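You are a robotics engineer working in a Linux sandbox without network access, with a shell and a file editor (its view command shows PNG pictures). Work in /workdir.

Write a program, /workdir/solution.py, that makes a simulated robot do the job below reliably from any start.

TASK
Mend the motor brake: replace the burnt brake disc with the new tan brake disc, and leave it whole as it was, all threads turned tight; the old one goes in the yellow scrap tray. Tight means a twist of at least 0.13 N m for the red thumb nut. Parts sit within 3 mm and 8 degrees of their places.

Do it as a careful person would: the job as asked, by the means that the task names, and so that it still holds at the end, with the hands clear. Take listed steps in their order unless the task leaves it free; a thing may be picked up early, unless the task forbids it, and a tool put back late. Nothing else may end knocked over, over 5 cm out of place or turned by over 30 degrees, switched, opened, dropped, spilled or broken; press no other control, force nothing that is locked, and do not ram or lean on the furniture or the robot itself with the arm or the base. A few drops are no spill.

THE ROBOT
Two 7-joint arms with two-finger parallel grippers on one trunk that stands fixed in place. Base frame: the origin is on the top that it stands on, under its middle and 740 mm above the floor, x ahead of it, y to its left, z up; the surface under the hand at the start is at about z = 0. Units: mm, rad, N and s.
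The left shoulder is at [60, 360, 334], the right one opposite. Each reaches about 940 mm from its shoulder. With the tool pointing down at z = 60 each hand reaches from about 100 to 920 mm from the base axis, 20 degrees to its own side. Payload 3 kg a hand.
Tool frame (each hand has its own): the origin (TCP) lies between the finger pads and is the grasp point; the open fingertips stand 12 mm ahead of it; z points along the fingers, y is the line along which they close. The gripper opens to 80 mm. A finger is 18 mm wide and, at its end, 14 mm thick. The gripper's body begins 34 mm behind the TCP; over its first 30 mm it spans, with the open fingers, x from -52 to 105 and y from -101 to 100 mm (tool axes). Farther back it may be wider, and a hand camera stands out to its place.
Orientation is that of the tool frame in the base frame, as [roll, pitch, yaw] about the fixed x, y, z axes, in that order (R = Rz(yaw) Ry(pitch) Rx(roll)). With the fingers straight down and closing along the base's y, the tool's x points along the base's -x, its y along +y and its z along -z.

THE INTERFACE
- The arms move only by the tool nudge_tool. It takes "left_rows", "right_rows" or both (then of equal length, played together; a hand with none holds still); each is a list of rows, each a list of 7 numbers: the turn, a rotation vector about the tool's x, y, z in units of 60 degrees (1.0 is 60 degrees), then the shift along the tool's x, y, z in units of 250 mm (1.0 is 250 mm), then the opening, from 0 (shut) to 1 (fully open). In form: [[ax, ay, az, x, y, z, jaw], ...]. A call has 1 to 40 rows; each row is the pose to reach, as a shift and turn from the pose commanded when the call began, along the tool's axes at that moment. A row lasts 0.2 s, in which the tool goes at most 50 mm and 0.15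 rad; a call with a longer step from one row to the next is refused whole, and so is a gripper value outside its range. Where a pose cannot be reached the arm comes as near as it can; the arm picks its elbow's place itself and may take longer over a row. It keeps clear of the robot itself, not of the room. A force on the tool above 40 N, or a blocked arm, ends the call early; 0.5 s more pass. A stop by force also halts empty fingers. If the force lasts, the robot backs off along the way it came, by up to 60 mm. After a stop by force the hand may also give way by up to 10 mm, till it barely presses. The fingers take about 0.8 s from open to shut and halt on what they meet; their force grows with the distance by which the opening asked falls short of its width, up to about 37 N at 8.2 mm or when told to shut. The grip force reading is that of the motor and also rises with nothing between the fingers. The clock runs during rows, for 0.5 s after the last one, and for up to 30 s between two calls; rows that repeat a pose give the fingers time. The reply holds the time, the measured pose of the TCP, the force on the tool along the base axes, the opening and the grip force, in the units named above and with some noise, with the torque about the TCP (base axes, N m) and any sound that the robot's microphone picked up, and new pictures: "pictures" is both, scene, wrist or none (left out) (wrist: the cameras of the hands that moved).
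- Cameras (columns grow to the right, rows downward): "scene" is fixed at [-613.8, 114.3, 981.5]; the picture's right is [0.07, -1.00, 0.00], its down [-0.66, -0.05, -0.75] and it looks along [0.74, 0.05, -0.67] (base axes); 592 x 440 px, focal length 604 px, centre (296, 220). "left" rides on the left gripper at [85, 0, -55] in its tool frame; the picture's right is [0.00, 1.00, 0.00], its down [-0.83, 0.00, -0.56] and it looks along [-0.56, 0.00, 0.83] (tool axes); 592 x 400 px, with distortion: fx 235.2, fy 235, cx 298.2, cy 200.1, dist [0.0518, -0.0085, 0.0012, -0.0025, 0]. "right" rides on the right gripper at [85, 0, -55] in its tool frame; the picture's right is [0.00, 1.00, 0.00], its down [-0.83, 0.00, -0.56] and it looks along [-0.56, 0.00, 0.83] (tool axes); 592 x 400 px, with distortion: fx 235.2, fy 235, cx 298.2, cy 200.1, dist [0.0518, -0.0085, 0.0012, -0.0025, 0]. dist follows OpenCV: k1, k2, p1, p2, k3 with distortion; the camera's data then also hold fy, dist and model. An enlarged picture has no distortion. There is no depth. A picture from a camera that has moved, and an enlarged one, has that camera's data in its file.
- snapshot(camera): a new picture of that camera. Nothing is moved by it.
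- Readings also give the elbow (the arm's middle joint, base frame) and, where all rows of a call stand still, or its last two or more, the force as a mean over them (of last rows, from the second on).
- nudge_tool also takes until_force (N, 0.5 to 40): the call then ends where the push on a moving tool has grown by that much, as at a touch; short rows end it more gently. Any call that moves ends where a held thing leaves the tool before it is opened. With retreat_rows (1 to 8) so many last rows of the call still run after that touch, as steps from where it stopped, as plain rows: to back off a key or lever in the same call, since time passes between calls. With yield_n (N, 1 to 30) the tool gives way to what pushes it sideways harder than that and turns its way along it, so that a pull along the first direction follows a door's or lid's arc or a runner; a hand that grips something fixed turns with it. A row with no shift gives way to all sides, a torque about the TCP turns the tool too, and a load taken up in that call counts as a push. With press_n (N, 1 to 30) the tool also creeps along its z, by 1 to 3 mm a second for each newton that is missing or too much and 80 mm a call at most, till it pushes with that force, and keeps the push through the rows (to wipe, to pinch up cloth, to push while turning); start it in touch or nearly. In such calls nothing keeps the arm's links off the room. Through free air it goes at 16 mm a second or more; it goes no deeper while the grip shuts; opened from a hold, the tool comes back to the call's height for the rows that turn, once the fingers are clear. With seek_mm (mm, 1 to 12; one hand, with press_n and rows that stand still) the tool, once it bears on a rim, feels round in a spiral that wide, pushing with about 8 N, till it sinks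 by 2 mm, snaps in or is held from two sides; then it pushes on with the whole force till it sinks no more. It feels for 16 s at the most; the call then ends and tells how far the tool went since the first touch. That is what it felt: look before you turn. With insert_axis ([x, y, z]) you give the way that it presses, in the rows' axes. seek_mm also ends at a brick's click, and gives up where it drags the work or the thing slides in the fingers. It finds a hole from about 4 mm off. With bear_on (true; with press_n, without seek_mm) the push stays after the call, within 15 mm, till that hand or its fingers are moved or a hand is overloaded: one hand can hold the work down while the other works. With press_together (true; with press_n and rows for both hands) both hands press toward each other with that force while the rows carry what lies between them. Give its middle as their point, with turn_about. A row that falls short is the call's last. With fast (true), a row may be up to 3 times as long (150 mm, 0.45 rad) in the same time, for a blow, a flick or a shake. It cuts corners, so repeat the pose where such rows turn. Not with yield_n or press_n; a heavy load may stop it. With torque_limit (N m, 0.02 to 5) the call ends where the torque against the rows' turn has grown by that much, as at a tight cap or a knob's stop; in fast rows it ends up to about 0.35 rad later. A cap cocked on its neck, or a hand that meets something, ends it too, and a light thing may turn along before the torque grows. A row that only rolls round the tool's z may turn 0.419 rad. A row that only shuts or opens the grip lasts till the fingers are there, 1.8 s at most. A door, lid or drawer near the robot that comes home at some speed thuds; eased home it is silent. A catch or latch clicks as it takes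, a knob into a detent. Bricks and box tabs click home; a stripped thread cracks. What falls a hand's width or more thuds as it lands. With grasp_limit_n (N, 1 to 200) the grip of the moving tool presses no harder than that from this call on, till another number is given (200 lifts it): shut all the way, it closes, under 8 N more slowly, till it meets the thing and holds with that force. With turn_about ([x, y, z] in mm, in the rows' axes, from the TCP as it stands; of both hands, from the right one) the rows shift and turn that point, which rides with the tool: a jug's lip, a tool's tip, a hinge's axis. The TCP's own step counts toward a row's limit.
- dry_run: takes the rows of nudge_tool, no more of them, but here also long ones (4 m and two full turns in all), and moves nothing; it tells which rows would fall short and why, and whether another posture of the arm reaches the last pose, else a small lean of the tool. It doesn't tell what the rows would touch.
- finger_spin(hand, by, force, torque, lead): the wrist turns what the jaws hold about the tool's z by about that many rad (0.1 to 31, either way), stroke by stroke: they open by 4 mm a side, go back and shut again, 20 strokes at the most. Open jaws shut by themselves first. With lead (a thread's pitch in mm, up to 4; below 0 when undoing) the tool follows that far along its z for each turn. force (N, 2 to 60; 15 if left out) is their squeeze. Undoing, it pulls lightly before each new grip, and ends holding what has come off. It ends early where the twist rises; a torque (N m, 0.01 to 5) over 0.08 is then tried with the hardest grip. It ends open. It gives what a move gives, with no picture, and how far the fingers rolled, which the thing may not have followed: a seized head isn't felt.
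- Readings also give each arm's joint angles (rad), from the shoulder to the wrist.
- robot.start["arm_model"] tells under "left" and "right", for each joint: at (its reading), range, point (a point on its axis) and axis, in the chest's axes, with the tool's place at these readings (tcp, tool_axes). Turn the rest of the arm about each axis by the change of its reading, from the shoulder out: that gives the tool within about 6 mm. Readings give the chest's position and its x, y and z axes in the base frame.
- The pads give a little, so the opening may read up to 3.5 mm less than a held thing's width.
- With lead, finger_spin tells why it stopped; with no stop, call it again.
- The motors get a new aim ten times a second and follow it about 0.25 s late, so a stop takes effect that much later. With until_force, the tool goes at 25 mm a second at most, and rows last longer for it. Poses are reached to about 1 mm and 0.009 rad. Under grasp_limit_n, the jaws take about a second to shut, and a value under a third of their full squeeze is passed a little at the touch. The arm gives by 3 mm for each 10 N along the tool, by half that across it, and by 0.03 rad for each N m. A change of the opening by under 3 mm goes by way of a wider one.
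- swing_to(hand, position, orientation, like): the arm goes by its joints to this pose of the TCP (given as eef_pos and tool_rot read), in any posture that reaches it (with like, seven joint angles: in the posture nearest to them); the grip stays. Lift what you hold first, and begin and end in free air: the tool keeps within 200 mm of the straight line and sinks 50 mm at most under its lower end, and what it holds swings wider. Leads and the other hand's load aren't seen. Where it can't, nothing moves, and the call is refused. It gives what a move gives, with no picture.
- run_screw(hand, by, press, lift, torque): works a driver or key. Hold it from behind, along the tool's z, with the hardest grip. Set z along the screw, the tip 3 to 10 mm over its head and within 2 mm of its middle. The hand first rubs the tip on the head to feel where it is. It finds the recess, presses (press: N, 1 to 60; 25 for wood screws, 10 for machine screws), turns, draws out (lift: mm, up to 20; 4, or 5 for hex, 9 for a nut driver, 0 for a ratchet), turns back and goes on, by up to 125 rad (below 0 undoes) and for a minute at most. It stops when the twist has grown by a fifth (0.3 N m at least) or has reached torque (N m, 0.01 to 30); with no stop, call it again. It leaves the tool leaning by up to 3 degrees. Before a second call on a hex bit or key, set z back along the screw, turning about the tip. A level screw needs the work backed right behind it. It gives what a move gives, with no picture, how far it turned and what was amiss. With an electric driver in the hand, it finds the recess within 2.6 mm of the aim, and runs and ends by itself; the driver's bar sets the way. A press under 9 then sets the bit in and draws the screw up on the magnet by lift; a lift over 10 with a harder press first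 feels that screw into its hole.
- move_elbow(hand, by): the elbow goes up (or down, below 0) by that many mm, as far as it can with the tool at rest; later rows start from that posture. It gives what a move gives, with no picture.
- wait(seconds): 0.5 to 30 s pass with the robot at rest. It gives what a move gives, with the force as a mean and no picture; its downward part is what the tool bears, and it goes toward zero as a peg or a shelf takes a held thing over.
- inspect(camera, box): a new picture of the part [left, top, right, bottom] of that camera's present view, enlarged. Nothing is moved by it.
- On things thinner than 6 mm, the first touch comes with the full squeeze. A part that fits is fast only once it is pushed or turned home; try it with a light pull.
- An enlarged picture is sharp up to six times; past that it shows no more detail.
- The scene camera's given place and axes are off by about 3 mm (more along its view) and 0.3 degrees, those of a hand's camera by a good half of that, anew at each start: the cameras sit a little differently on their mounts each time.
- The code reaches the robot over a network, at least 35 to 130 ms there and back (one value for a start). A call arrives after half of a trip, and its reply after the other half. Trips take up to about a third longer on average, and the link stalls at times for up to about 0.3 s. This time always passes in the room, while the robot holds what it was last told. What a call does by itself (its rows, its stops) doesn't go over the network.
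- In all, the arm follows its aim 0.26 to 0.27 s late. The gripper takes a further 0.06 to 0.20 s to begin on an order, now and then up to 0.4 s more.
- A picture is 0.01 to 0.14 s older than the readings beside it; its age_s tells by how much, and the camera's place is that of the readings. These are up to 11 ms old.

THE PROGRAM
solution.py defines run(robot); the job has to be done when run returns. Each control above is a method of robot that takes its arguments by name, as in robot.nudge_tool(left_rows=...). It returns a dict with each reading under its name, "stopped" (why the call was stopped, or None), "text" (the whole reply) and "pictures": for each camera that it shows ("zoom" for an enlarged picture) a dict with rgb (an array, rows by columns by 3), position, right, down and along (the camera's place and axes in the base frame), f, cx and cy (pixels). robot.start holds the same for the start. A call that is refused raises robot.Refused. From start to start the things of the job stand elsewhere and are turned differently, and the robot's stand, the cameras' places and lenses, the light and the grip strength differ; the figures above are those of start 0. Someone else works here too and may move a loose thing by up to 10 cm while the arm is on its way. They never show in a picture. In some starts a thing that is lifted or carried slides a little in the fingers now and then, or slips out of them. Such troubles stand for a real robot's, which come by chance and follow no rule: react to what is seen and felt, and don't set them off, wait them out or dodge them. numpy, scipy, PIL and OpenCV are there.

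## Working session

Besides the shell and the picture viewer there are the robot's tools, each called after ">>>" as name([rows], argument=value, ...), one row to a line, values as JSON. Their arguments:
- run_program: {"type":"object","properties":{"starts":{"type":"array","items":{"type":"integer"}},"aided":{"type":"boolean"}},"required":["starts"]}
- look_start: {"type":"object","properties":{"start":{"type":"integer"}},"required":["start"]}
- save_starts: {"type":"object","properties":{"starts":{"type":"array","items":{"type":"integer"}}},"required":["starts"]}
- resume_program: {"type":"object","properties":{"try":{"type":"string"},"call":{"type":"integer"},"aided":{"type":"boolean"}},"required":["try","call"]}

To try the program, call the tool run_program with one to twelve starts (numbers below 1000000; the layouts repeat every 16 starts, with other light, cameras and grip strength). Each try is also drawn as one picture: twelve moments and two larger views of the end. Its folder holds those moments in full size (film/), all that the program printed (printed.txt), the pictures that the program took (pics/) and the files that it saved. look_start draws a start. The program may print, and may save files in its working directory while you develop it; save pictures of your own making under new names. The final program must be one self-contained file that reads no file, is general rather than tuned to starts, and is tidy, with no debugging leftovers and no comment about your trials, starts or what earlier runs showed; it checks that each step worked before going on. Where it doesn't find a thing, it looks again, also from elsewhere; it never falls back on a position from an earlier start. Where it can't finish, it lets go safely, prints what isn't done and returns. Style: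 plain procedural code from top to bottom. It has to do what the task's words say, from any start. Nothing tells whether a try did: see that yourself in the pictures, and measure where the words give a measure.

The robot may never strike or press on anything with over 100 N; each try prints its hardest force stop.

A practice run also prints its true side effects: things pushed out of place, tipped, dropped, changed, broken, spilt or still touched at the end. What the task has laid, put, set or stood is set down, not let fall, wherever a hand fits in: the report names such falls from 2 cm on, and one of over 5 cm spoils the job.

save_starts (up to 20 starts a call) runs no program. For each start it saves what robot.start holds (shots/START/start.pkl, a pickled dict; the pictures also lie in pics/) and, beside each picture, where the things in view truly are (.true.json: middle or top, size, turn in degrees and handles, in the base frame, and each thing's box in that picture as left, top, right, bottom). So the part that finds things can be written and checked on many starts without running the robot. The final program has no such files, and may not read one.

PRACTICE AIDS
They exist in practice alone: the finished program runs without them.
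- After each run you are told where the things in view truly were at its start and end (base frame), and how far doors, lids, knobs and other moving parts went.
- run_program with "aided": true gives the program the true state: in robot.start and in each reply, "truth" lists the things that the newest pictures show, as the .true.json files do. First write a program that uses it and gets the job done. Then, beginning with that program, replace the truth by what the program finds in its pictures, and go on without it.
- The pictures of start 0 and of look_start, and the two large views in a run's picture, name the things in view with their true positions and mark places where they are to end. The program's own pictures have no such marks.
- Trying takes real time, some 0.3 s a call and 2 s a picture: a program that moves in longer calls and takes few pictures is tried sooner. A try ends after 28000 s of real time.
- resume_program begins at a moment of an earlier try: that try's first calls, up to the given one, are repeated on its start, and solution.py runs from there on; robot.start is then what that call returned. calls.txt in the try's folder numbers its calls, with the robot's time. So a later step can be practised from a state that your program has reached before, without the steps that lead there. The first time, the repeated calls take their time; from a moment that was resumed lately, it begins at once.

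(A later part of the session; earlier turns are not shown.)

```bash
cd /workdir; ls; ls dev; wc -l dev/main.py; sed -n 1,420p dev/main.py
```

```text
dev
pics
runs
shots
solution.py
start0
build.py
ed.py
exams.py
fit0.py
lib0.py
main.py
main_v1.py
main_v2.py
main_v3.py
main_v4.py
mont.py
ov.py
p1.py
p2.py
p3.py
pk.py
plan.py
sum.sh
tail.py
1296 dev/main.py
"""Mend the motor brake with the right arm and its hand camera.

Lengths are in mm and angles in rad. A hand pose is [x, y, z, yaw, lean]: yaw is
the way the hand camera faces, lean tips the hand away from the camera's side.
A part's place is [x, y, z, yaw], taken at the middle of its underside.
"""
import cv2
import numpy as np
from scipy.linalg import null_space
from scipy.optimize import least_squares
from scipy.spatial.transform import Rotation

UP = np.array([0.0, 0.0, 1.0])
THIRD = 2 * np.pi / 3
STUD_RADIUS = 49.0
NUTS = ["nut 1", "nut 2", "nut 3"]
STROKE = 1.66  # the widest turn of a nut that keeps the fingers off the plate's boss
THREAD = 6.2  # how far a nut rises till it is free; its pitch is 1
WRIST = 207.0  # how far the wrist lies behind the TCP
CAMERA = np.array([85.0, 0.0, -55.0])  # in the tool frame
CAMERA_AXES = np.array([[0, -0.83, -0.56], [1, 0, 0], [0, -0.56, 0.83]])  # its right, down and along, as columns
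SIGHT = np.array([-0.39, 0.0, 0.92])  # a line of sight that passes clear of the fingers
LEANS = sorted(0.06 * np.arange(-8, 9), key=abs)
CELL = 3.0
GRID = np.stack(np.meshgrid(np.arange(-200, 900, CELL), np.arange(-550, 700, CELL), indexing="ij"), -1)
# Where the hand camera looks straight down on the bench: x, y, z and yaw.
LOOKOUTS = [(300, -120, 520, 0.8), (380, 80, 500, 0.7), (250, 80, 520, 1.2), (185, 135, 500, 1.35)]

now = {}  # the newest readings
world = {}  # what has been measured so far
solids = {}  # the blocks that the hand has to keep clear of, by name
places = {}  # where each loose part stands upright
doubts = {}  # where a part was last, if it is not known how it lies
seats = {}  # where each part belongs
held = {}  # the part in the hand, and its pose in the tool frame


# ---------------------------------------------------------------- geometry

def wrap(angle, period=2 * np.pi):
    return (angle + period / 2) % period - period / 2


def turn(axis, angle):
    return Rotation.from_euler(axis, angle).as_matrix()


def heading(angle):
    return np.array([np.cos(angle), np.sin(angle), 0.0])


def yaw_of(axes):
    return np.arctan2(axes[1, 0], axes[0, 0])


def tool_axes(yaw, lean):
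    return turn("z", yaw) @ np.diag([-1.0, 1.0, -1.0]) @ turn("y", lean)


def lattice(xs, ys, zs):
    return np.stack(np.meshgrid(xs, ys, zs), -1).reshape(-1, 3)


def ring(radius, heights, at=(0, 0, 0)):
    """Points round a circle, on each of the heights."""
    return np.array([at + radius * heading(a) + z * UP for z in heights for a in np.arange(64) * np.pi / 32])


def shape(shade, *rings):
    """A convex shape spanned by rings, with the shade by which it stands out in a picture."""
    return np.concatenate(rings), shade


# radius and flange: the size of its lower step; width and height: of its hub; seat: its underside when
# fitted; entry: its underside where it meets the fit; grip: the TCP over its underside; opening: of
# the jaws round it; period: its symmetry, if its turn matters; probe: the opening with which its
# height is felt, and the level that the fingertips meet; outline: its rim, then what shows on its top.
PARTS = {
    "cover": dict(radius=68, flange=59, width=34, height=79, seat=72, entry=78, grip=72, opening=60, period=None,
                  probe=(0, 79), outline=[shape("warm", ring(67.5, (0, 59))), shape("dark", ring(16.8, (61, 78.3)))]),
    "wheel": dict(radius=24, flange=2, width=21, height=17, seat=108, entry=121, grip=15.5, opening=36, period=None,
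                  probe=(0, 17), outline=[shape("dark", ring(23.85, (0.5, 2.3))), shape("light", ring(10.85, (2.3, 16.9)))]),
    "nut": dict(radius=10, flange=14, width=19, height=14, seat=91, entry=104, grip=14.5, opening=27, period=None,
                probe=(6, 14), outline=[shape("red", ring(9.75, (3.6, 13.6)), ring(6.8, (0.3,)))],
                underside=[shape("light", ring(6.8, (0.3,)))]),
    "plate": dict(radius=58, flange=5, width=46, height=17, seat=86, entry=104, grip=19, opening=56, period=THIRD,
                  probe=(56, 5), outline=[shape("warm", *[ring(9, (2.5, 4.8), STUD_RADIUS * heading(k * THIRD)) for k in range(3)])]),
    "disc": dict(radius=28, flange=8, width=25, height=19, seat=78, entry=121, grip=21, opening=38, period=np.pi / 2,
                 probe=(38, 8), outline=[shape("warm", ring(27.95, (0, 7.6))), shape("cool", ring(13, (18.6,)))]),
}
PARTS["burnt"] = dict(PARTS["disc"], outline=[shape("dark", ring(27.95, (0, 7.6)))])
TRAY = [shape("warm", *[ring(12, (0, 30), corner) for corner in lattice([-58, 58], [-48, 48], [0])])]
# Points on the gripper's body, on its camera and round the wrist, in the tool frame.
GRIPPER = np.concatenate([
    lattice([-20, -10, 0, 10, 20], np.linspace(-101, 101, 21), [-35]),
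    lattice([-23, 23], np.linspace(-101, 101, 21), [-47, -60, -80, -110]),
    lattice([-27, 27], np.linspace(-40, 40, 9), [-47, -58]),
    lattice([-31, 31], np.linspace(-40, 40, 9), [-70, -95]),
    lattice([-53, -42, -32], np.linspace(-17, 17, 5), [-45, -58, -70, -84]),
    *[lattice([x], np.linspace(-13, 13, 4), [z]) for x, z in ((75, -62), (85, -56), (95, -50), (102, -59), (108, -68))],
    lattice([40, 50, 60, 70], [0], [-75]),
    ring(70, [-150])[::4],
    ring(55, [-WRIST])[::4],
])


def fingers(opening, margin=0):
    """The corners of each finger, in the tool frame."""
    across = [-9 - margin, 9 + margin]
    corners = np.concatenate([lattice(across, [-margin, 15 + margin], [12 + margin, -8]), lattice(across, [28 + margin], [-24]),
                              lattice(across, [14 - margin, 33 + margin], [-36])]) + [0, opening / 2, 0]
    return corners, corners * [1, -1, 1]


def kind_of(name):
    return name.split()[0]


def on_brake(name):
    return name in places and places[name][2] > 40


def loose_seat(name):
    """Where a part rests when it is merely laid in its place."""
    return seats[name] + [0, 0, THREAD * (kind_of(name) == "nut"), 0]


def fitted():
    """The names of the brake and of the parts on it."""
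    return ["brake"] + [name for name in places if on_brake(name)]


def in_tray(point):
    return gap(np.array([*point[:2], 0]), world["tray"]) < 0


# ---------------------------------------------------------------- pictures

def camera_frame(picture):
    """The camera's place and axes, with the measured error of its mount taken out."""
    axes = np.column_stack([picture["right"], picture["down"], picture["along"]])
    fix = world["mount"]
    return picture["position"] + axes @ fix[:3], axes @ Rotation.from_rotvec(fix[3:]).as_matrix()


def project(picture, points):
    eye, axes = camera_frame(picture)
    d = (points - eye) @ axes
    x, y = np.moveaxis(d[..., :2] / np.maximum(d[..., 2:], 1.0), -1, 0).clip(-2, 2)
    if "dist" in picture:
        k1, k2, p1, p2, k3 = picture["dist"]
        r2 = x * x + y * y
        gain = 1 + r2 * (k1 + r2 * (k2 + r2 * k3))
        x, y = x * gain + 2 * p1 * x * y + p2 * (r2 + 2 * x * x), y * gain + p1 * (r2 + 2 * y * y) + 2 * p2 * x * y
    return np.stack([picture["f"] * x + picture["cx"], picture.get("fy", picture["f"]) * y + picture["cy"]], -1)


def shade_of(picture, shade):
    """One number for each pixel that grows with the named shade; none where the fingers show."""
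    if shade not in picture:
        r, g, b = cv2.GaussianBlur(picture["rgb"].astype(np.float32), (0, 0), 0.8).transpose(2, 0, 1)
        warm, light = (r - b) / (r + b + 30), np.log(r + g + b + 60) / 3
        unstriped = cv2.morphologyEx(light, cv2.MORPH_OPEN, cv2.getStructuringElement(cv2.MORPH_ELLIPSE, (11, 11)))
        red = (r - g - 0.6 * np.maximum(g - b, 0)) / (r + g + 30)
        (eye, axes), mask = camera_frame(picture), np.ones_like(r)
        for finger in fingers(picture["opening"], 2):
            corners = project(picture, eye + (finger - CAMERA) @ CAMERA_AXES @ axes.T)
            cv2.fillConvexPoly(mask, cv2.convexHull(corners.astype(np.int32)), np.nan)
        picture.update(warm=warm * mask, cool=-warm * mask, light=light * mask, dark=-unstriped * mask, red=red * mask)
    return picture[shade]


def sample(picture, shade, pixels):
    pixels = pixels.astype(np.float32)
    return cv2.remap(shade_of(picture, shade), pixels[..., 0], pixels[..., 1], cv2.INTER_LINEAR, borderValue=np.nan)


def plan_view(picture, z):
    """What the picture shows on the level z, as maps over GRID."""
    pixels = project(picture, np.dstack([GRID, np.full(GRID.shape[:2], z)]))
    warm, red, light = (sample(picture, shade, pixels) for shade in ("warm", "red", "light"))
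    blue = np.nanpercentile(picture["warm"], 15)
    bench = warm < 0.5 * blue
    other = np.isfinite(warm) & ~bench
    return dict(bench=bench, other=other, light=np.nan_to_num(light, nan=np.nanmedian(picture["light"])), red=red > 0.12,
                warm=(warm > 0.08) & (red < 0.16), grey=other & (warm < 0.08))


def around(layer, inner, outer):
    """The mean of a map over a ring about each cell."""
    steps = np.arange(-int(outer / CELL), int(outer / CELL) + 1) * CELL
    distance = np.hypot(*np.meshgrid(steps, steps))
    kernel = ((distance >= inner) & (distance <= outer)).astype(np.float32)
    return cv2.filter2D(layer.astype(np.float32), -1, kernel / kernel.sum(), borderType=cv2.BORDER_CONSTANT)


def likeness(kind, picture):
    """A map of how well a thing of this kind on the bench, or the fitted cover, explains the picture."""
    if kind in ("cover", "brake"):
        v = plan_view(picture, 59 + (PARTS["cover"]["seat"] if kind == "brake" else 0))
        knob = np.clip(10 * (around(v["light"], 32, 60) - around(v["light"], 0, 14)), 0, 1)
        footed = around(world["room"] == 0, 0, 50) if kind == "brake" else 1
        return around(v["other"], 30, 62) ** 4 * knob * footed * np.clip(2.2 * around(v["bench"], 73, 84), 0, 1)
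    if kind == "tray":
        v = plan_view(picture, 25)
        return around(v["warm"], 0, 62) - around(v["warm"], 95, 110)
    v = plan_view(picture, 2 if kind == "wheel" else 7)
    ground = v["bench"] | v["warm"]
    if kind == "nut":
        return (around(v["red"], 0, 8) - around(v["red"], 16, 22)) * np.clip(3 * around(ground, 18, 30), 0, 1)
    if kind == "clutter":
        return np.clip(2 * around(v["grey"], 0, 8), 0, 1) * around(v["bench"], 24, 32) ** 6
    if kind == "burnt":
        darker = np.clip(8 * (around(v["light"], 33, 40) - around(v["light"], 0, 24)), 0, 1)
        return darker * around(v["other"], 0, 24) ** 2 * around(ground, 33, 40) ** 3
    if kind == "wheel":
        return around(v["grey"], 0, 21) ** 2 * np.clip(1.3 * around(v["bench"], 30, 38), 0, 1)
    if kind == "plate":
        return around(v["warm"], 18, 32) * np.clip(4 * around(v["warm"], 36, 48), 0, 1) - around(v["warm"], 64, 74)
    return (around(v["warm"], 16, 26) - 0.5 * around(v["warm"], 0, 8) - 2 * around(v["warm"], 33, 42)) \
        * np.clip(3 * around(v["bench"], 33, 42), 0, 1)


def hidden(picture, blocks):
    """A map of the bench that lies under these blocks, or behind them as the picture sees it."""
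    cells, eye = np.dstack([GRID, np.zeros(GRID.shape[:2])]), picture["position"]
    return np.any([gap(cells + z / eye[2] * (eye - cells), block) < -6
                   for block in blocks for z in np.arange(0, min(block[2], eye[2]), 31)], axis=0)


def spots(kind, pictures, taken=()):
    """Roughly where such a thing may stand within the arm's reach, apart from the taken blocks; likeliest first."""
    blocks = [*solids["robot"], *solids["leaflet"], *taken]
    score = np.max([likeness(kind, picture) * ~hidden(picture, blocks) for picture in pictures], axis=0)
    score[(GRID[..., 0] < -60) | (world["edge"] == 0) | (np.linalg.norm(GRID - world["shoulder"], axis=-1) > 850)] = 0
    score, found = cv2.GaussianBlur(score, (0, 0), 1.0), []
    while score.max() > 0.45 and len(found) < 3:
        near = np.linalg.norm(GRID - GRID[np.unravel_index(score.argmax(), score.shape)], axis=-1) < 35
        found.append(np.array([*GRID[near & (score > 0.9 * score.max())].mean(axis=0), 0]))
        score[near] = 0
    return found


def map_bench(pictures):
    """Note where the bench is bare, and where the leaflet stands on it."""
    views = [plan_view(picture, 0) for picture in pictures]
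    bare = np.any([v["bench"] for v in views], axis=0)
    covered = np.any([v["other"] for v in views], axis=0) & ~bare
    _, labels, stats, _ = cv2.connectedComponentsWithStats(
        cv2.morphologyEx(bare.astype(np.uint8), cv2.MORPH_OPEN, np.ones((3, 3))))
    bare = labels == 1 + stats[1:, cv2.CC_STAT_AREA].argmax()
    world["room"] = CELL * cv2.distanceTransform(bare.astype(np.uint8), cv2.DIST_L2, 5)
    top = cv2.fillConvexPoly(np.zeros(bare.shape, np.uint8), cv2.convexHull(cv2.findNonZero(bare.astype(np.uint8))), 1)
    world["edge"] = CELL * cv2.distanceTransform(top, cv2.DIST_L2, 5)
    best, middle = 1.2, (np.array(bare.shape) - 1) / 2
    cells = np.stack(np.meshgrid(np.arange(520), np.arange(520), indexing="ij"), -1) - 260.0
    for yaw in np.radians(np.arange(-100, 101, 2)):
        at = (cells @ turn("z", yaw)[:2, :2].T + middle).astype(np.float32)
        free, full = (cv2.remap(m.astype(np.float32), at[..., 1], at[..., 0], cv2.INTER_LINEAR) for m in (bare, covered))
        score = (patch(free, -110, 0, 20, 400) + patch(free, -80, 224, 30, 20) / 2 + patch(free, -80, -224, 30, 20) / 2
                 + patch(full, -85, 0, 20, 410) - 1 - 4 * patch(free, 0, 0, 185, 410))
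        if score.max() > best:
            best, index = score.max(), np.unravel_index(score.argmax(), score.shape)
            solids["leaflet"] = [solid(GRID[0, 0] + CELL * at[index], 14, 275, yaw, (96, 207), slope=1.8)]


def patch(layer, x, y, length, width):
    """The mean of a map over a rectangle whose middle lies at x, y from each cell."""
    mean = cv2.blur(layer, (int(width / CELL) | 1, int(length / CELL) | 1))
    return np.roll(mean, (-round(x / CELL), -round(y / CELL)), axis=(0, 1))


def silhouette(picture, points, origin, axes, count=64):
    """The points of a convex shape that show as its edge, and their outward normals; in its own frame."""
    eye, middle = axes.T @ (camera_frame(picture)[0] - origin), points.mean(axis=0)
    flat = (points - eye) @ null_space([middle - eye]) / ((points - eye) @ (middle - eye))[:, None]
    loop = cv2.convexHull((1e6 * flat).astype(np.float32), returnPoints=False)[:, 0]
    loop = np.append(loop, loop[0])
    lengths = np.append(0, np.cumsum(np.linalg.norm(np.diff(flat[loop], axis=0), axis=1)))
    steps = (np.arange(count) + 0.5) * lengths[-1] / count
    edge = np.column_stack([np.interp(steps, lengths, column) for column in points[loop].T])
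    normals = np.cross(np.diff(points[loop], axis=0)[np.searchsorted(lengths, steps) - 1], edge - eye)
    return edge, normals * (np.sign(np.sum(normals * (edge - middle), axis=1)) / np.linalg.norm(normals, axis=1))[:, None]


def find_edges(picture, curve, origin, axes, reach):
    """Search across the edge of a shape for the sharpest fall of its shade.

    Returns the points at which one is found, its pixels, the steps across it in mm for
    each pixel, and how many points were in view.
    """
    edge, normals = silhouette(picture, curve[0], origin, axes)
    points = origin + edge @ axes.T
    pixels = project(picture, points)
    across = project(picture, points + normals @ axes.T) - pixels
    scale = np.linalg.norm(across, axis=1, keepdims=True) + 1e-9
    across = across / scale
    steps = np.linspace(-1, 1, 61) * max(reach * scale.mean(), 3.5)
    values = sample(picture, curve[1], pixels[:, None] + steps[:, None] * across[:, None])
    fall = (values[:, :-2] - values[:, 2:]) / (steps[2] - steps[0])
    shown = np.isfinite(fall).all(axis=1)
    fall = np.nan_to_num(fall)
    best, steepest = fall.argmax(axis=1), fall.max(axis=1)
    steps = steps[1:-1]
    weight = np.clip(fall - 0.6 * steepest[:, None], 0, None) * (np.abs(steps - steps[best, None]) < 2.5)
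    offset = weight @ steps / (weight.sum(axis=1) + 1e-9)
    found = shown & (steepest > 0.006) & (best > 0) & (best < len(steps) - 1)
    return edge[found], (pixels + offset[:, None] * across)[found], (across / scale)[found], shown.sum()


def fit_outline(pictures, outline, origin, axes, spread, reach, slack=0.45):
    """Fit a pose to the edges in the pictures; return it and the share of the outline that agrees.

    spread is the expected error of the shift and of the turn along the axes (0 holds one fixed).
    With six numbers more, the error of the camera's mount is fitted as well.
    """
    spread = np.array(spread, float)
    free = np.flatnonzero(spread)
    views = [(picture, curve) for picture in pictures for curve in outline]

    def pose(x):
        full = np.zeros(len(spread))
        full[free] = x * spread[free]
        if len(full) > 6:
            world["mount"] = full[6:]
        return origin + axes @ full[:3], axes @ Rotation.from_rotvec(full[3:6]).as_matrix()

    def misses(x):
        at, turned = pose(x)
        return np.concatenate([np.sum((project(picture, at + edge @ turned.T) - pixels) * across, axis=1)
                               for (picture, _), (edge, pixels, across, _) in zip(views, edges)])

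    def cost(x):
        miss = misses(x) / (0.15 * max(span, 1))
        return np.concatenate([0.5 * np.sign(miss) * np.sqrt(np.log1p(miss ** 2)), x])

    x = np.zeros(len(free))
    for span in (reach, reach, reach / 2, reach / 4 + slack, 2 * slack, 2 * slack):
        edges = [find_edges(*view, *pose(x), span) for view in views]
        x = least_squares(cost, x, max_nfev=10).x
    slack = np.maximum(slack, 0.8 * np.linalg.norm(np.concatenate([edge[2] for edge in edges]), axis=1))
    share = np.sum(np.abs(misses(x)) < slack) / max(sum(edge[3] for edge in edges), 30)
    return (*pose(x), share)


def slack_of(kind):
    """How far an edge may lie off a part's outline and still agree with it."""
    return max(0.45, PARTS[kind]["radius"] / 55)


def contrast(pictures, outline, origins, axes, band):
    """For each origin, the share of the outline along which the shade falls within a band."""
    falls = []
    for picture in pictures:
        for points, shade in outline:
            edge, normals = silhouette(picture, points, origins.mean(axis=0), axes, 20)
            inner, outer = (sample(picture, shade, project(picture, origins[:, None] + (edge + side * normals) @ axes.T))
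                            for side in (-band, band))
            falls.append(np.nan_to_num(np.clip((inner - outer) / 0.1, -1, 1)))
    return np.mean(falls, axis=(0, 2))


def attitudes(kind):
    """The ways in which a part may lie, as axes; the cover and the plate cannot be turned over."""
    tilts = (0, 0.2, 0.4) if kind in ("cover", "plate") else np.linspace(0, np.pi, 11)
    yaws = np.arange(0, THIRD, 0.21) if kind == "plate" else [0]
    return [turn("z", way) @ turn("y", tilt) @ turn("z", yaw - way) for tilt in tilts for yaw in yaws
            for way in np.linspace(0, 2 * np.pi, 1 + int(13 * np.sin(tilt)), endpoint=False)]


def fit_fallen(pictures, kind, point, reach):
    """The origin and axes of a part within reach of a point, however it lies; None if none is there."""
    part, guesses, fits = PARTS[kind], [], []
    others = [place[:3] + part["height"] / 2 * UP for name, place in places.items() if kind_of(name) == kind]

    def depth(origins, axes):
        """How far the part would reach into the bench, the brake's body or another of its kind."""
        middles = origins + part["height"] / 2 * axes[:, 2]
        return np.max([-origins[..., 2] - (part_points(kind) @ axes[2]).min(), -gap(origins, solid(seats["cover"], 55, 66))]
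                      + [18 - np.linalg.norm(middles - other, axis=-1) for other in others], axis=0)

    for axes in attitudes(kind):
        face = part["outline"][1:] if axes[2, 2] > 0 else part.get("underside", [])
        outline = part["outline"][:1] + face * bool(abs(axes[2, 2]) > 0.7)
        origin = point - part["height"] / 2 * axes[:, 2]
        for span in (reach, reach / 4):
            origins = origin + lattice(*[np.linspace(-span, span, 13)] * 3)
            score = contrast(pictures, outline, origins, axes, span / 10 + 1) - 2 * (depth(origins, axes) > 2 + span / 10)
            origin = origins[score.argmax()]
        guesses.append((score.max(), round(axes[2, 2], 2), outline, origin, axes))
    guesses.sort(key=lambda guess: -guess[0])
    for rank, (_, tilt, outline, *pose) in enumerate(guesses):
        if rank < 6 or all(tilt != better[1] for better in guesses[:rank]):
            spread = [4, 4, 4, 0.2, 0.2, 0.2 * (kind == "plate")]
            origin, axes, share = fit_outline(pictures, outline, *pose, spread, 4, slack_of(kind))
            sunk = max(depth(origin, axes) - 1 - part["radius"] / 40, 0)
            fits.append((share + 0.1 * len(outline) - 0.25 * sunk + 0.03 * axes[2, 2], origin, axes))
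    merit, origin, axes = max(fits, key=lambda fit: fit[0])
    return (origin, axes) if merit > 0.68 else None


def level_view(picture, shade, origin, axes, radius):
    """A round patch of a part's plane as seen from above, with each pixel's place as a complex number."""
    steps = np.linspace(-radius, radius, 141)
    x, y = np.meshgrid(steps, steps, indexing="ij")
    values = sample(picture, shade, project(picture, origin + np.dstack([x, y, 0 * x]) @ axes.T))
    return np.nan_to_num(values, nan=float(np.nanmedian(picture[shade]))), x + 1j * y


def square_turn(pictures, origin, axes):
    """The turn of the square hole in a disc's hub, from the directions of the edges round it."""
    total = 0
    for picture in pictures:
        values, at = level_view(picture, "light", origin + 18 * axes[:, 2], axes, 12)
        dx, dy = np.gradient(cv2.GaussianBlur(values, (0, 0), 1.2))
        slope = (dx + 1j * dy)[(np.abs(at) > 6) & (np.abs(at) < 11)]
        total += np.sum(np.abs(slope) * np.exp(4j * np.angle(slope)))
    return np.angle(total) / 4
```

```bash
cd /workdir; sed -n 420,860p dev/main.py
```

```text
def plate_turn(picture, place):
    """The turn of the plate's corners, roughly."""
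    values, at = level_view(picture, "warm", place[:3] + 4 * UP, np.eye(3), 58)
    return np.angle(np.sum((values * np.exp(3j * np.angle(at)))[(np.abs(at) > 36) & (np.abs(at) < 58)])) / 3


# ---------------------------------------------------------------- keeping clear

def solid(at, radius, height, yaw=0.0, half=(0, 0), slope=None):
    """An upright block with rounded sides; with a slope, it rises from its -x side."""
    return np.array(at[:2], float), radius, height, turn("z", yaw)[:2, :2], np.array(half, float), slope


def gap(points, block):
    """How far points lie outside a solid."""
    at, radius, height, axes, half, slope = block
    local = (points[..., :2] - at) @ axes
    aside = np.linalg.norm(np.maximum(np.abs(local) - half, 0), axis=-1) - radius
    above = points[..., 2] - height
    if slope:
        above = np.maximum(above, (points[..., 2] - slope * (local[..., 0] + half[0] + radius)) / np.hypot(1, slope))
    return np.maximum(aside, above)


def part_points(kind):
    """Points on a part's underside, on its flange and on its hub, in its own frame."""
    part = PARTS[kind]
    steps = np.linspace(-1, 1, 2 * (part["radius"] // 10) + 3)
    face = lattice(steps, steps, [0])
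    face /= np.maximum(np.linalg.norm(face, axis=1, keepdims=True), 1)
    return np.concatenate([face * part["radius"], face * part["radius"] + part["flange"] * UP,
                           face * part["width"] / 2 + part["height"] * UP])


def part_blocks(name):
    place, part = places[name], PARTS[kind_of(name)]
    hub = solid(place, part["width"] / 2, place[2] + part["height"])
    if name != "plate":
        return [hub, solid(place, part["radius"], place[2] + part["flange"])]
    return [hub] + [solid(place[:3] - 20 * heading(corner), 14, place[2] + part["flange"], corner, (0, 39))
                    for corner in place[3] + THIRD * np.arange(3)]


def obstacles(skip):
    things = {**solids, **{name: part_blocks(name) for name in places}}
    return [block for name, blocks in things.items() if name not in skip for block in blocks]


def in_sight(point, radius, pose, skip):
    """Whether nothing stands between a circle about a point and the hand camera at this pose."""
    rim = ring(radius, [5], point[:3])[::4]
    rays = rim + np.linspace(0, 1, 40)[:, None, None] * (pose[:3] + tool_axes(*pose[3:]) @ CAMERA - rim)
    return all(gap(rays, block).min() > 0 for block in obstacles(skip))


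def clearance(poses, opening, skip=()):
    """For each pose, the least gap between the hand, with what it holds, and the things round it."""
    body, points = np.concatenate([held.get("points", np.empty((0, 3))), *fingers(opening), GRIPPER]), []
    for pose in poses:
        hand_at = pose[:3] + body @ tool_axes(*pose[3:]).T
        forearm = hand_at[-32:] - 90 * heading(bearing(pose))
        points.append(np.concatenate([hand_at, forearm]))
    points = np.array(points)
    return np.min([gap(points, block).min(axis=1) for block in obstacles(skip)], axis=0)


def bearing(point):
    return np.arctan2(*(point[:2] - world["shoulder"])[::-1])


def in_reach(pose):
    """Whether the arm takes this pose without folding up, stretching out, running out of roll or meeting the bench."""
    axes = tool_axes(*pose[3:])
    stretch = np.linalg.norm((pose[:3] - WRIST * axes[:, 2])[:2] - world["shoulder"])
    return 335 < stretch < 790 and -1.8 < pose[3] - bearing(pose) < 3.4 and pose[2] + (GRIPPER @ axes[2]).min() > 5


# ---------------------------------------------------------------- moving

def note(reply):
    """Keep the readings. The aim is the hand's place without the scatter of the single move."""
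    now.update(reply)
    if np.linalg.norm(tool()[0] - world["aim"]) > 6:
        world["aim"] = tool()[0]
    return reply


def tool():
    return np.array(now["right_eef_pos"], float), Rotation.from_euler("xyz", now["right_tool_rot"]).as_matrix()


def hand():
    position, axes = tool()
    middle = bearing(position) + 0.8
    yaw = middle + wrap(np.arctan2(-axes[0, 1], axes[1, 1]) - middle)
    return np.array([*position, yaw, np.arctan2(axes[2, 0], -axes[2, 2])])


def raised(pose, by):
    return pose + [0, 0, by, 0, 0]


def path(start, goals, step):
    poses = []
    for goal in goals:
        count = int(max(np.linalg.norm((goal - start)[:3]) / step, np.linalg.norm((goal - start)[3:]) / 0.13)) + 1
        poses += [start + (goal - start) * k / count for k in range(1, count + 1)]
        start = goal
    return poses


def rows_for(poses):
    position, axes = world["aim"], tool()[1]
    rows, last = [], np.zeros(3)
    for pose in poses:
        spin = Rotation.from_matrix(axes.T @ tool_axes(*pose[3:])).as_rotvec()
        last = spin if np.linalg.norm(spin - last) < np.pi else spin * (1 - 2 * np.pi / np.linalg.norm(spin))
        rows.append([*last * 3 / np.pi, *axes.T @ (pose[:3] - position) / 250, world["opening"] / 80])
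    return rows


def roll_row(angle, opening=0):
    return [0, 0, angle * 3 / np.pi, 0, 0, 0, opening / 80]


def play(robot, rows, **options):
    """Play rows and tell whether they ran through; a part that has left the fingers is a trouble."""
    shift = tool()[1] @ rows[-1][3:6] * 250
    reply = robot.nudge_tool(right_rows=rows, **options)
    world["aim"] = world["aim"] + shift
    stopped = note(reply)["stopped"]
    trust = 1 if stopped or "press_n" in options else 0.25 * shift.any()
    world["aim"] += trust * (tool()[0] - world["aim"])
    if held and now["right_grip_width"] < min(held["width"], PARTS[kind_of(held["name"])]["width"]) - 6:
        name = held["name"]
        held.clear()
        raise RuntimeError(f"the {name} slipped out of the fingers")
    return not stopped


def move(robot, *goals, step=30, **options):
    poses = path(hand(), goals, step)
    return all(play(robot, rows_for(poses[k:k + 40]), **options) for k in range(0, len(poses), 40))


def set_jaws(robot, opening):
    world["opening"] = min(opening, 80)
    for _ in range(3):
        if play(robot, [roll_row(0, world["opening"])]):
            return


def ways_to(goal):
    """Ways to a pose, each as low as is safe: straight there, then with the turn made over the brake."""
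    start = hand()
    if np.abs(goal - start)[[0, 1]].max() < 8 and np.abs(goal - start)[3:].max() < 0.03:
        yield [goal]
        return
    routes = [[start, goal]]
    if "cover" in seats:
        hub = seats["cover"][:2]
        yaws = np.clip([start[3], goal[3]], bearing(hub) - 1.75, bearing(hub) + 3.35)
        routes.append([start, np.array([*hub, 0, yaws[0], start[4]]), np.array([*hub, 0, yaws[1], goal[4]]), goal])
    for route in routes:
        for z in np.arange(min(start[2], goal[2]), 460, 15):
            way = [np.array([*pose[:2], z, *pose[3:]]) for pose in route]
            way[0][2], way[-1][2] = max(z, start[2]), max(z, goal[2])
            if clearance(path(way[0], way, 20), max(world["opening"], now["right_grip_width"])).min() > world["berth"]:
                yield way + [goal]
                break


def travel(robot, way):
    """Follow a way in short legs, lifting the elbow whenever it has swung out to the side; tell whether it was free."""
    poses = [hand()] + path(hand(), way, 30)
    leg = 10 if np.abs(poses[-1] - poses[0])[3:].max() < 0.6 else 5
    for k in range(1, len(poses), leg):
        free = play(robot, rows_for(poses[k:k + leg]))
        if abs((now["right_elbow"][:2] - world["shoulder"]) @ heading(bearing(hand()) + np.pi / 2)[:2]) > 100:
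            note(robot.move_elbow(hand="right", by=120))
        if not free:
            misses = np.linalg.norm((poses[k - 1:k + leg] - hand()) * [1, 1, 1, 200, 200], axis=1)
            move(robot, *poses[k - 1:k + misses.argmin()][::-1])
            return False
    return True


def approach(robot, poses, height, needed=True):
    """Travel to this height over the first pose that the arm can take, and return that pose."""
    for pose in poses:
        for way in ways_to(raised(pose, height)):
            trial = path(hand(), way + [pose], 40)
            if "every row is in reach" in robot.dry_run(right_rows=rows_for(trial[::-1 - len(trial) // 40][::-1]))["text"]:
                if not travel(robot, way):
                    world["failed"].append(pose)
                    world["berth"] += 15
                    raise RuntimeError("the hand met something on its way")
                if np.linalg.norm((hand() - way[-1])[:3]) < 6:
                    return pose
                break
    if needed:
        raise RuntimeError("the hand cannot get there")
    return None


def free_poses(pose_at, opening, skip, leans, yaw, least=None):
    """Poses pose_at(yaw, lean) that keep clear, best first: with the first lean, roomy, near the yaw and not failed before.

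    Unless a least gap is given, the roomiest ones are taken even if they are a tight squeeze.
    """
    facing = bearing(pose_at(0, 0))
    poses = [pose_at(facing + swing, lean) for lean in leans for swing in np.arange(-1.75, 3.4, np.pi / 36)]
    poses = np.array([pose for pose in poses if in_reach(pose)])
    if not len(poses):
        return []
    room, lean = clearance(poses, opening, skip), np.abs(poses[:, 4] - leans[0])
    cost = (lean > 0) + 5 * lean + 12 / room.clip(1, 30) + 0.2 * np.abs(poses[:, 3] - yaw) \
        + 0.1 * (poses[:, 3] - facing - 0.5) ** 2 + 20 * has_failed(poses)
    least = np.clip(room.max() - 2, -10, 0) if least is None else least
    return [poses[k] for k in np.argsort(cost) if room[k] > least]


def has_failed(poses):
    """How often the hand has met something with its fingers about as in these poses."""
    return sum((np.linalg.norm((poses - failed)[..., :3], axis=-1) < 20) & (np.abs(wrap(poses - failed, np.pi)[..., 3]) < 0.5)
               for failed in world["failed"])


# ---------------------------------------------------------------- looking

def keep(reply, name):
    note(reply)
    return dict(reply["pictures"][name], tool=tool(), opening=now["right_grip_width"])


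def look(robot):
    return keep(robot.snapshot(camera="right"), "right")


def zoom(robot, point, radius):
    """An enlarged picture of a ball of this radius about a point."""
    (position, axes), lens = tool(), world["lens"]
    back = axes @ lens["tool"][1].T
    view = dict(lens, position=position + back @ (lens["position"] - lens["tool"][0]),
                **{key: back @ lens[key] for key in ("right", "down", "along")})
    size = np.array(lens["rgb"].shape[1::-1])
    half = np.clip(radius * lens["f"] / ((point - view["position"]) @ view["along"]) / size[1], 1 / 12, 0.5) * size
    middle = np.clip(project(view, point), half, size - half)
    return keep(robot.inspect(camera="right", box=[int(v) for v in (*(middle - half), *(middle + half))]), "zoom")


def lookouts(robot):
    """Pictures from high over the bench."""
    pictures = []
    for *eye, yaw in LOOKOUTS:
        pose = np.array([*(eye - tool_axes(yaw, 0.6) @ CAMERA), yaw, 0.6])
        approach(robot, [pose + [back, -back, 0, 0, 0] for back in (0, 20, 40, 60)], 0)
        pictures.append(look(robot))
    return pictures


def examine(robot, name, point, reach):
    """Look for a part about a point, from above and from two sides; return its origin and axes, or None."""
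    radius, pictures = reach + PARTS[kind_of(name)]["radius"], []

    def pose_at(yaw, lean):
        return np.array([*(point - tool_axes(yaw, lean) @ (CAMERA + (230 + radius / 2) * SIGHT)), yaw, lean])

    set_jaws(robot, 80)
    for lean, swing in ((0.4, 0.5), (-0.2, 1.7), (-0.2, -0.7)):
        poses = free_poses(pose_at, 80, (), [lean, lean + 0.2], bearing(point) + swing, 15)
        if lean < 0 and point[2] < 60:
            poses = sorted(poses, key=lambda pose: not in_sight(point, radius - reach, pose, ()))
        if approach(robot, poses, 0, needed=False) is not None:
            pictures.append(zoom(robot, point, radius))
    found = fit_fallen(pictures, kind_of(name), point, reach) if len(pictures) > 1 else None
    if found and name == "disc":
        return found[0], found[1] @ turn("z", square_turn(pictures, *found))
    return found


def hunches(robot, name):
    """Points about which a part may lie, likeliest first, each with how far off it may be."""
    kind, middle = kind_of(name), PARTS[kind_of(name)]["height"] / 2 * UP
    taken = [solid(place, PARTS[kind_of(other)]["radius"] + 10, place[2] + PARTS[kind_of(other)]["height"] + 6)
             for other, place in places.items()]
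    taken += [solid(seats["cover"], 76, 106)] + [world["tray"]] * (kind in ("cover", "plate"))
    if name in doubts:
        yield doubts.pop(name)[:3] + middle, 25
    for at in spots(kind, [look(robot)], taken):
        yield at + middle, 25
    yield np.array([*seats["cover"][:2], 95]) + middle / 2, 66
    for at in spots(kind, lookouts(robot), taken):
        yield at + middle, 25


def measure(robot, name):
    """The exact place of a part that stands upright about where it should, or None."""
    kind, part, place = kind_of(name), PARTS[kind_of(name)], places[name]
    picture = zoom(robot, place[:3] + part["height"] / 2 * UP, 1.15 * part["radius"] + 12)
    yaw = place[3] + wrap(plate_turn(picture, place) - place[3], THIRD) if kind == "plate" else place[3]
    spread = [8, 8, 3 * (kind == "cover"), 0, 0, 0.2 * (kind == "plate")]
    origin, axes, share = fit_outline([picture], part["outline"], place[:3], turn("z", yaw), spread, 8, slack_of(kind))
    if share < (0.85 if kind == "nut" else 0.6):
        return None
    yaw = square_turn([picture], origin, np.eye(3)) if kind == "disc" else yaw_of(axes)
    return np.array([*origin[:2], place[2], yaw])


def fit_tray(pictures):
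    """The tray's middle and axes, or None if it does not show."""
    fits = [fit_outline(pictures, TRAY, at, turn("z", yaw), [15, 15, 0, 0, 0, 0.3], 24)
            for at in spots("tray", pictures)[:1] for yaw in np.arange(8) * np.pi / 8]
    middle, axes, share = max(fits, key=lambda fit: fit[2], default=(None, None, 0))
    return (middle, axes) if share > 0.3 else None


def locate_tray(robot, pictures):
    fit = fit_tray(pictures) or fit_tray(lookouts(robot))
    if fit is None:
        raise RuntimeError("the tray is nowhere to be seen")
    middle, yaw = fit[0], yaw_of(fit[1])
    world["tray"] = solid(middle, 8, 31, yaw, (63, 53))
    solids["tray"] = [solid(middle + out * heading(side), 3, 31, side, (0, 126 - out))
                      for out, side in zip((68, 58, 68, 58), yaw + np.arange(4) * np.pi / 2)]


# ---------------------------------------------------------------- taking and putting

def pad_height(lean):
    """How far the middle of the pads' lower half stands over the lowest corner of the fingertips."""
    return 6 * np.cos(lean) + 9 * abs(np.sin(lean))


def grip_pose(kind, place, yaw, lean):
    """The pose that has the pads' lower half on the part's hub and the fingertips just over its flange."""
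    pads = place[:3] + (PARTS[kind]["grip"] - 12 + pad_height(lean)) * UP
    return np.array([*(pads - 6 * tool_axes(yaw, lean)[:, 2]), yaw, lean])


def carry_pose(place, yaw, lean):
    """The pose that has the held part at this place."""
    axes = tool_axes(yaw, lean)
    return np.array([*(place[:3] - axes @ held["at"])[:2], place[2] - (held["points"] @ axes[2]).min(), yaw, lean])


def held_place():
    position, axes = tool()
    return np.array([*(position + axes @ held["at"]), hand()[3] + held["yaw"]])


def upright_lean(axis, pose):
    """The lean at which a part with this axis stands upright, once it is gripped from this pose."""
    x, _, z = axis @ tool_axes(*pose[3:])
    return np.arctan2(x, -z)


def grasp(robot, name, origin, axes, askew=False):
    """Shut the jaws on a part and note how it lies in them."""
    set_jaws(robot, 0)
    places.pop(name, None)
    pose, width = hand(), now["right_grip_width"]
    if width < 8 if askew else abs(width - PARTS[kind_of(name)]["width"]) > 2.5:
        raise RuntimeError(f"the fingers did not close on the {name}")
    at, lean = (origin - pose[:3]) @ tool()[1] * [1, 0, 1], upright_lean(axes[:, 2], pose)
    held.update(name=name, at=at, lean=lean, yaw=yaw_of(axes) - pose[3], width=width, askew=askew,
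                points=at + part_points(kind_of(name)) @ tool_axes(0, lean))


def release(robot):
    name, opening = held["name"], max(PARTS[kind_of(held["name"])]["opening"], held["width"] + 8)
    (doubts if held["askew"] else places)[name] = held_place()
    held.clear()
    set_jaws(robot, opening)
    move(robot, raised(hand(), 30))


def descend(robot, name, pose):
    """Lower the open fingers round a part till they are there or touch."""
    if hand()[2] > pose[2] + 70 or np.any(np.abs(hand() - pose)[[0, 1, 3, 4]] > [8, 8, 0.03, 0.03]):
        approach(robot, [pose], 60)
    move(robot, pose, step=4, until_force=4)
    if hand()[2] > pose[2] + 4:
        world["failed"].append(pose)
        if name in places:
            doubts[name] = places.pop(name)
        raise RuntimeError(f"the hand met something over the {name}")


def take_askew(robot, name, origin, axes):
    """Take a part however it lies, by its hub or else its rim, leaning so that it can be turned upright."""
    part, axis = PARTS[kind_of(name)], axes[:, 2]
    floor, by_hub = origin[2] + (part_points(kind_of(name)) @ axis).min(), axis[2] > 0.8
    opening = part["opening"] + 4 if by_hub else min(2 * part["radius"] + 12, 80)

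    def pose_at(yaw, lean):
        along = part["grip"] - 12 + pad_height(upright_lean(axis, [0, 0, 0, yaw, lean])) if by_hub else part["flange"] / 2
        pads = origin + along * axis
        pads[2] = max(pads[2], floor + 2 + pad_height(lean))
        return np.array([*(pads - 6 * tool_axes(yaw, lean)[:, 2]), yaw, lean])

    def drawback(pose):
        across, lean = abs(axis @ tool_axes(*pose[3:])[:, 1]), upright_lean(axis, pose)
        return has_failed(pose), int(across / 0.15), round(max(lean - 0.8, -0.5 - lean, 0), 1)

    set_jaws(robot, opening)
    poses = free_poses(pose_at, opening, (), sorted(0.1 * np.arange(-7, 11), key=abs), hand()[3])
    descend(robot, name, approach(robot, sorted(poses, key=drawback), 60))
    grasp(robot, name, origin, axes, askew=True)


def recover(robot, name):
    """Find a part whose place is not known; if it lies askew or on top of something, stand it on the bench."""
    part = PARTS[kind_of(name)]
    for _ in range(6):
        if name in places:
            return
        found = next(filter(None, (examine(robot, name, *hunch) for hunch in hunches(robot, name))), None)
        if found is None:
            raise RuntimeError(f"the {name} is nowhere to be seen")
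        origin, axes = found
        floor, level = 4 * in_tray(origin), axes[2, 2] > np.cos(3 / part["radius"])
        if (level and origin[2] < floor + 4) or (name == "burnt disc" and floor and origin[2] < 30):
            places[name] = np.array([*origin[:2], floor, yaw_of(axes)])
        elif level and name in NUTS and np.linalg.norm(origin - loose_seat(name)[:3]) < 4:
            places[name] = loose_seat(name)
        else:
            doubts[name] = origin
            take_askew(robot, name, origin, axes)
            park(robot)
    raise RuntimeError(f"the {name} cannot be stood upright")


def pick(robot, name, leans=LEANS, yaw=None):
    """Look where a part is now, and take hold of it."""
    kind, part = kind_of(name), PARTS[kind_of(name)]
    for _ in range(5):
        recover(robot, name)
        if on_brake(name) and kind == "nut":
            return unscrew(robot, name)
```

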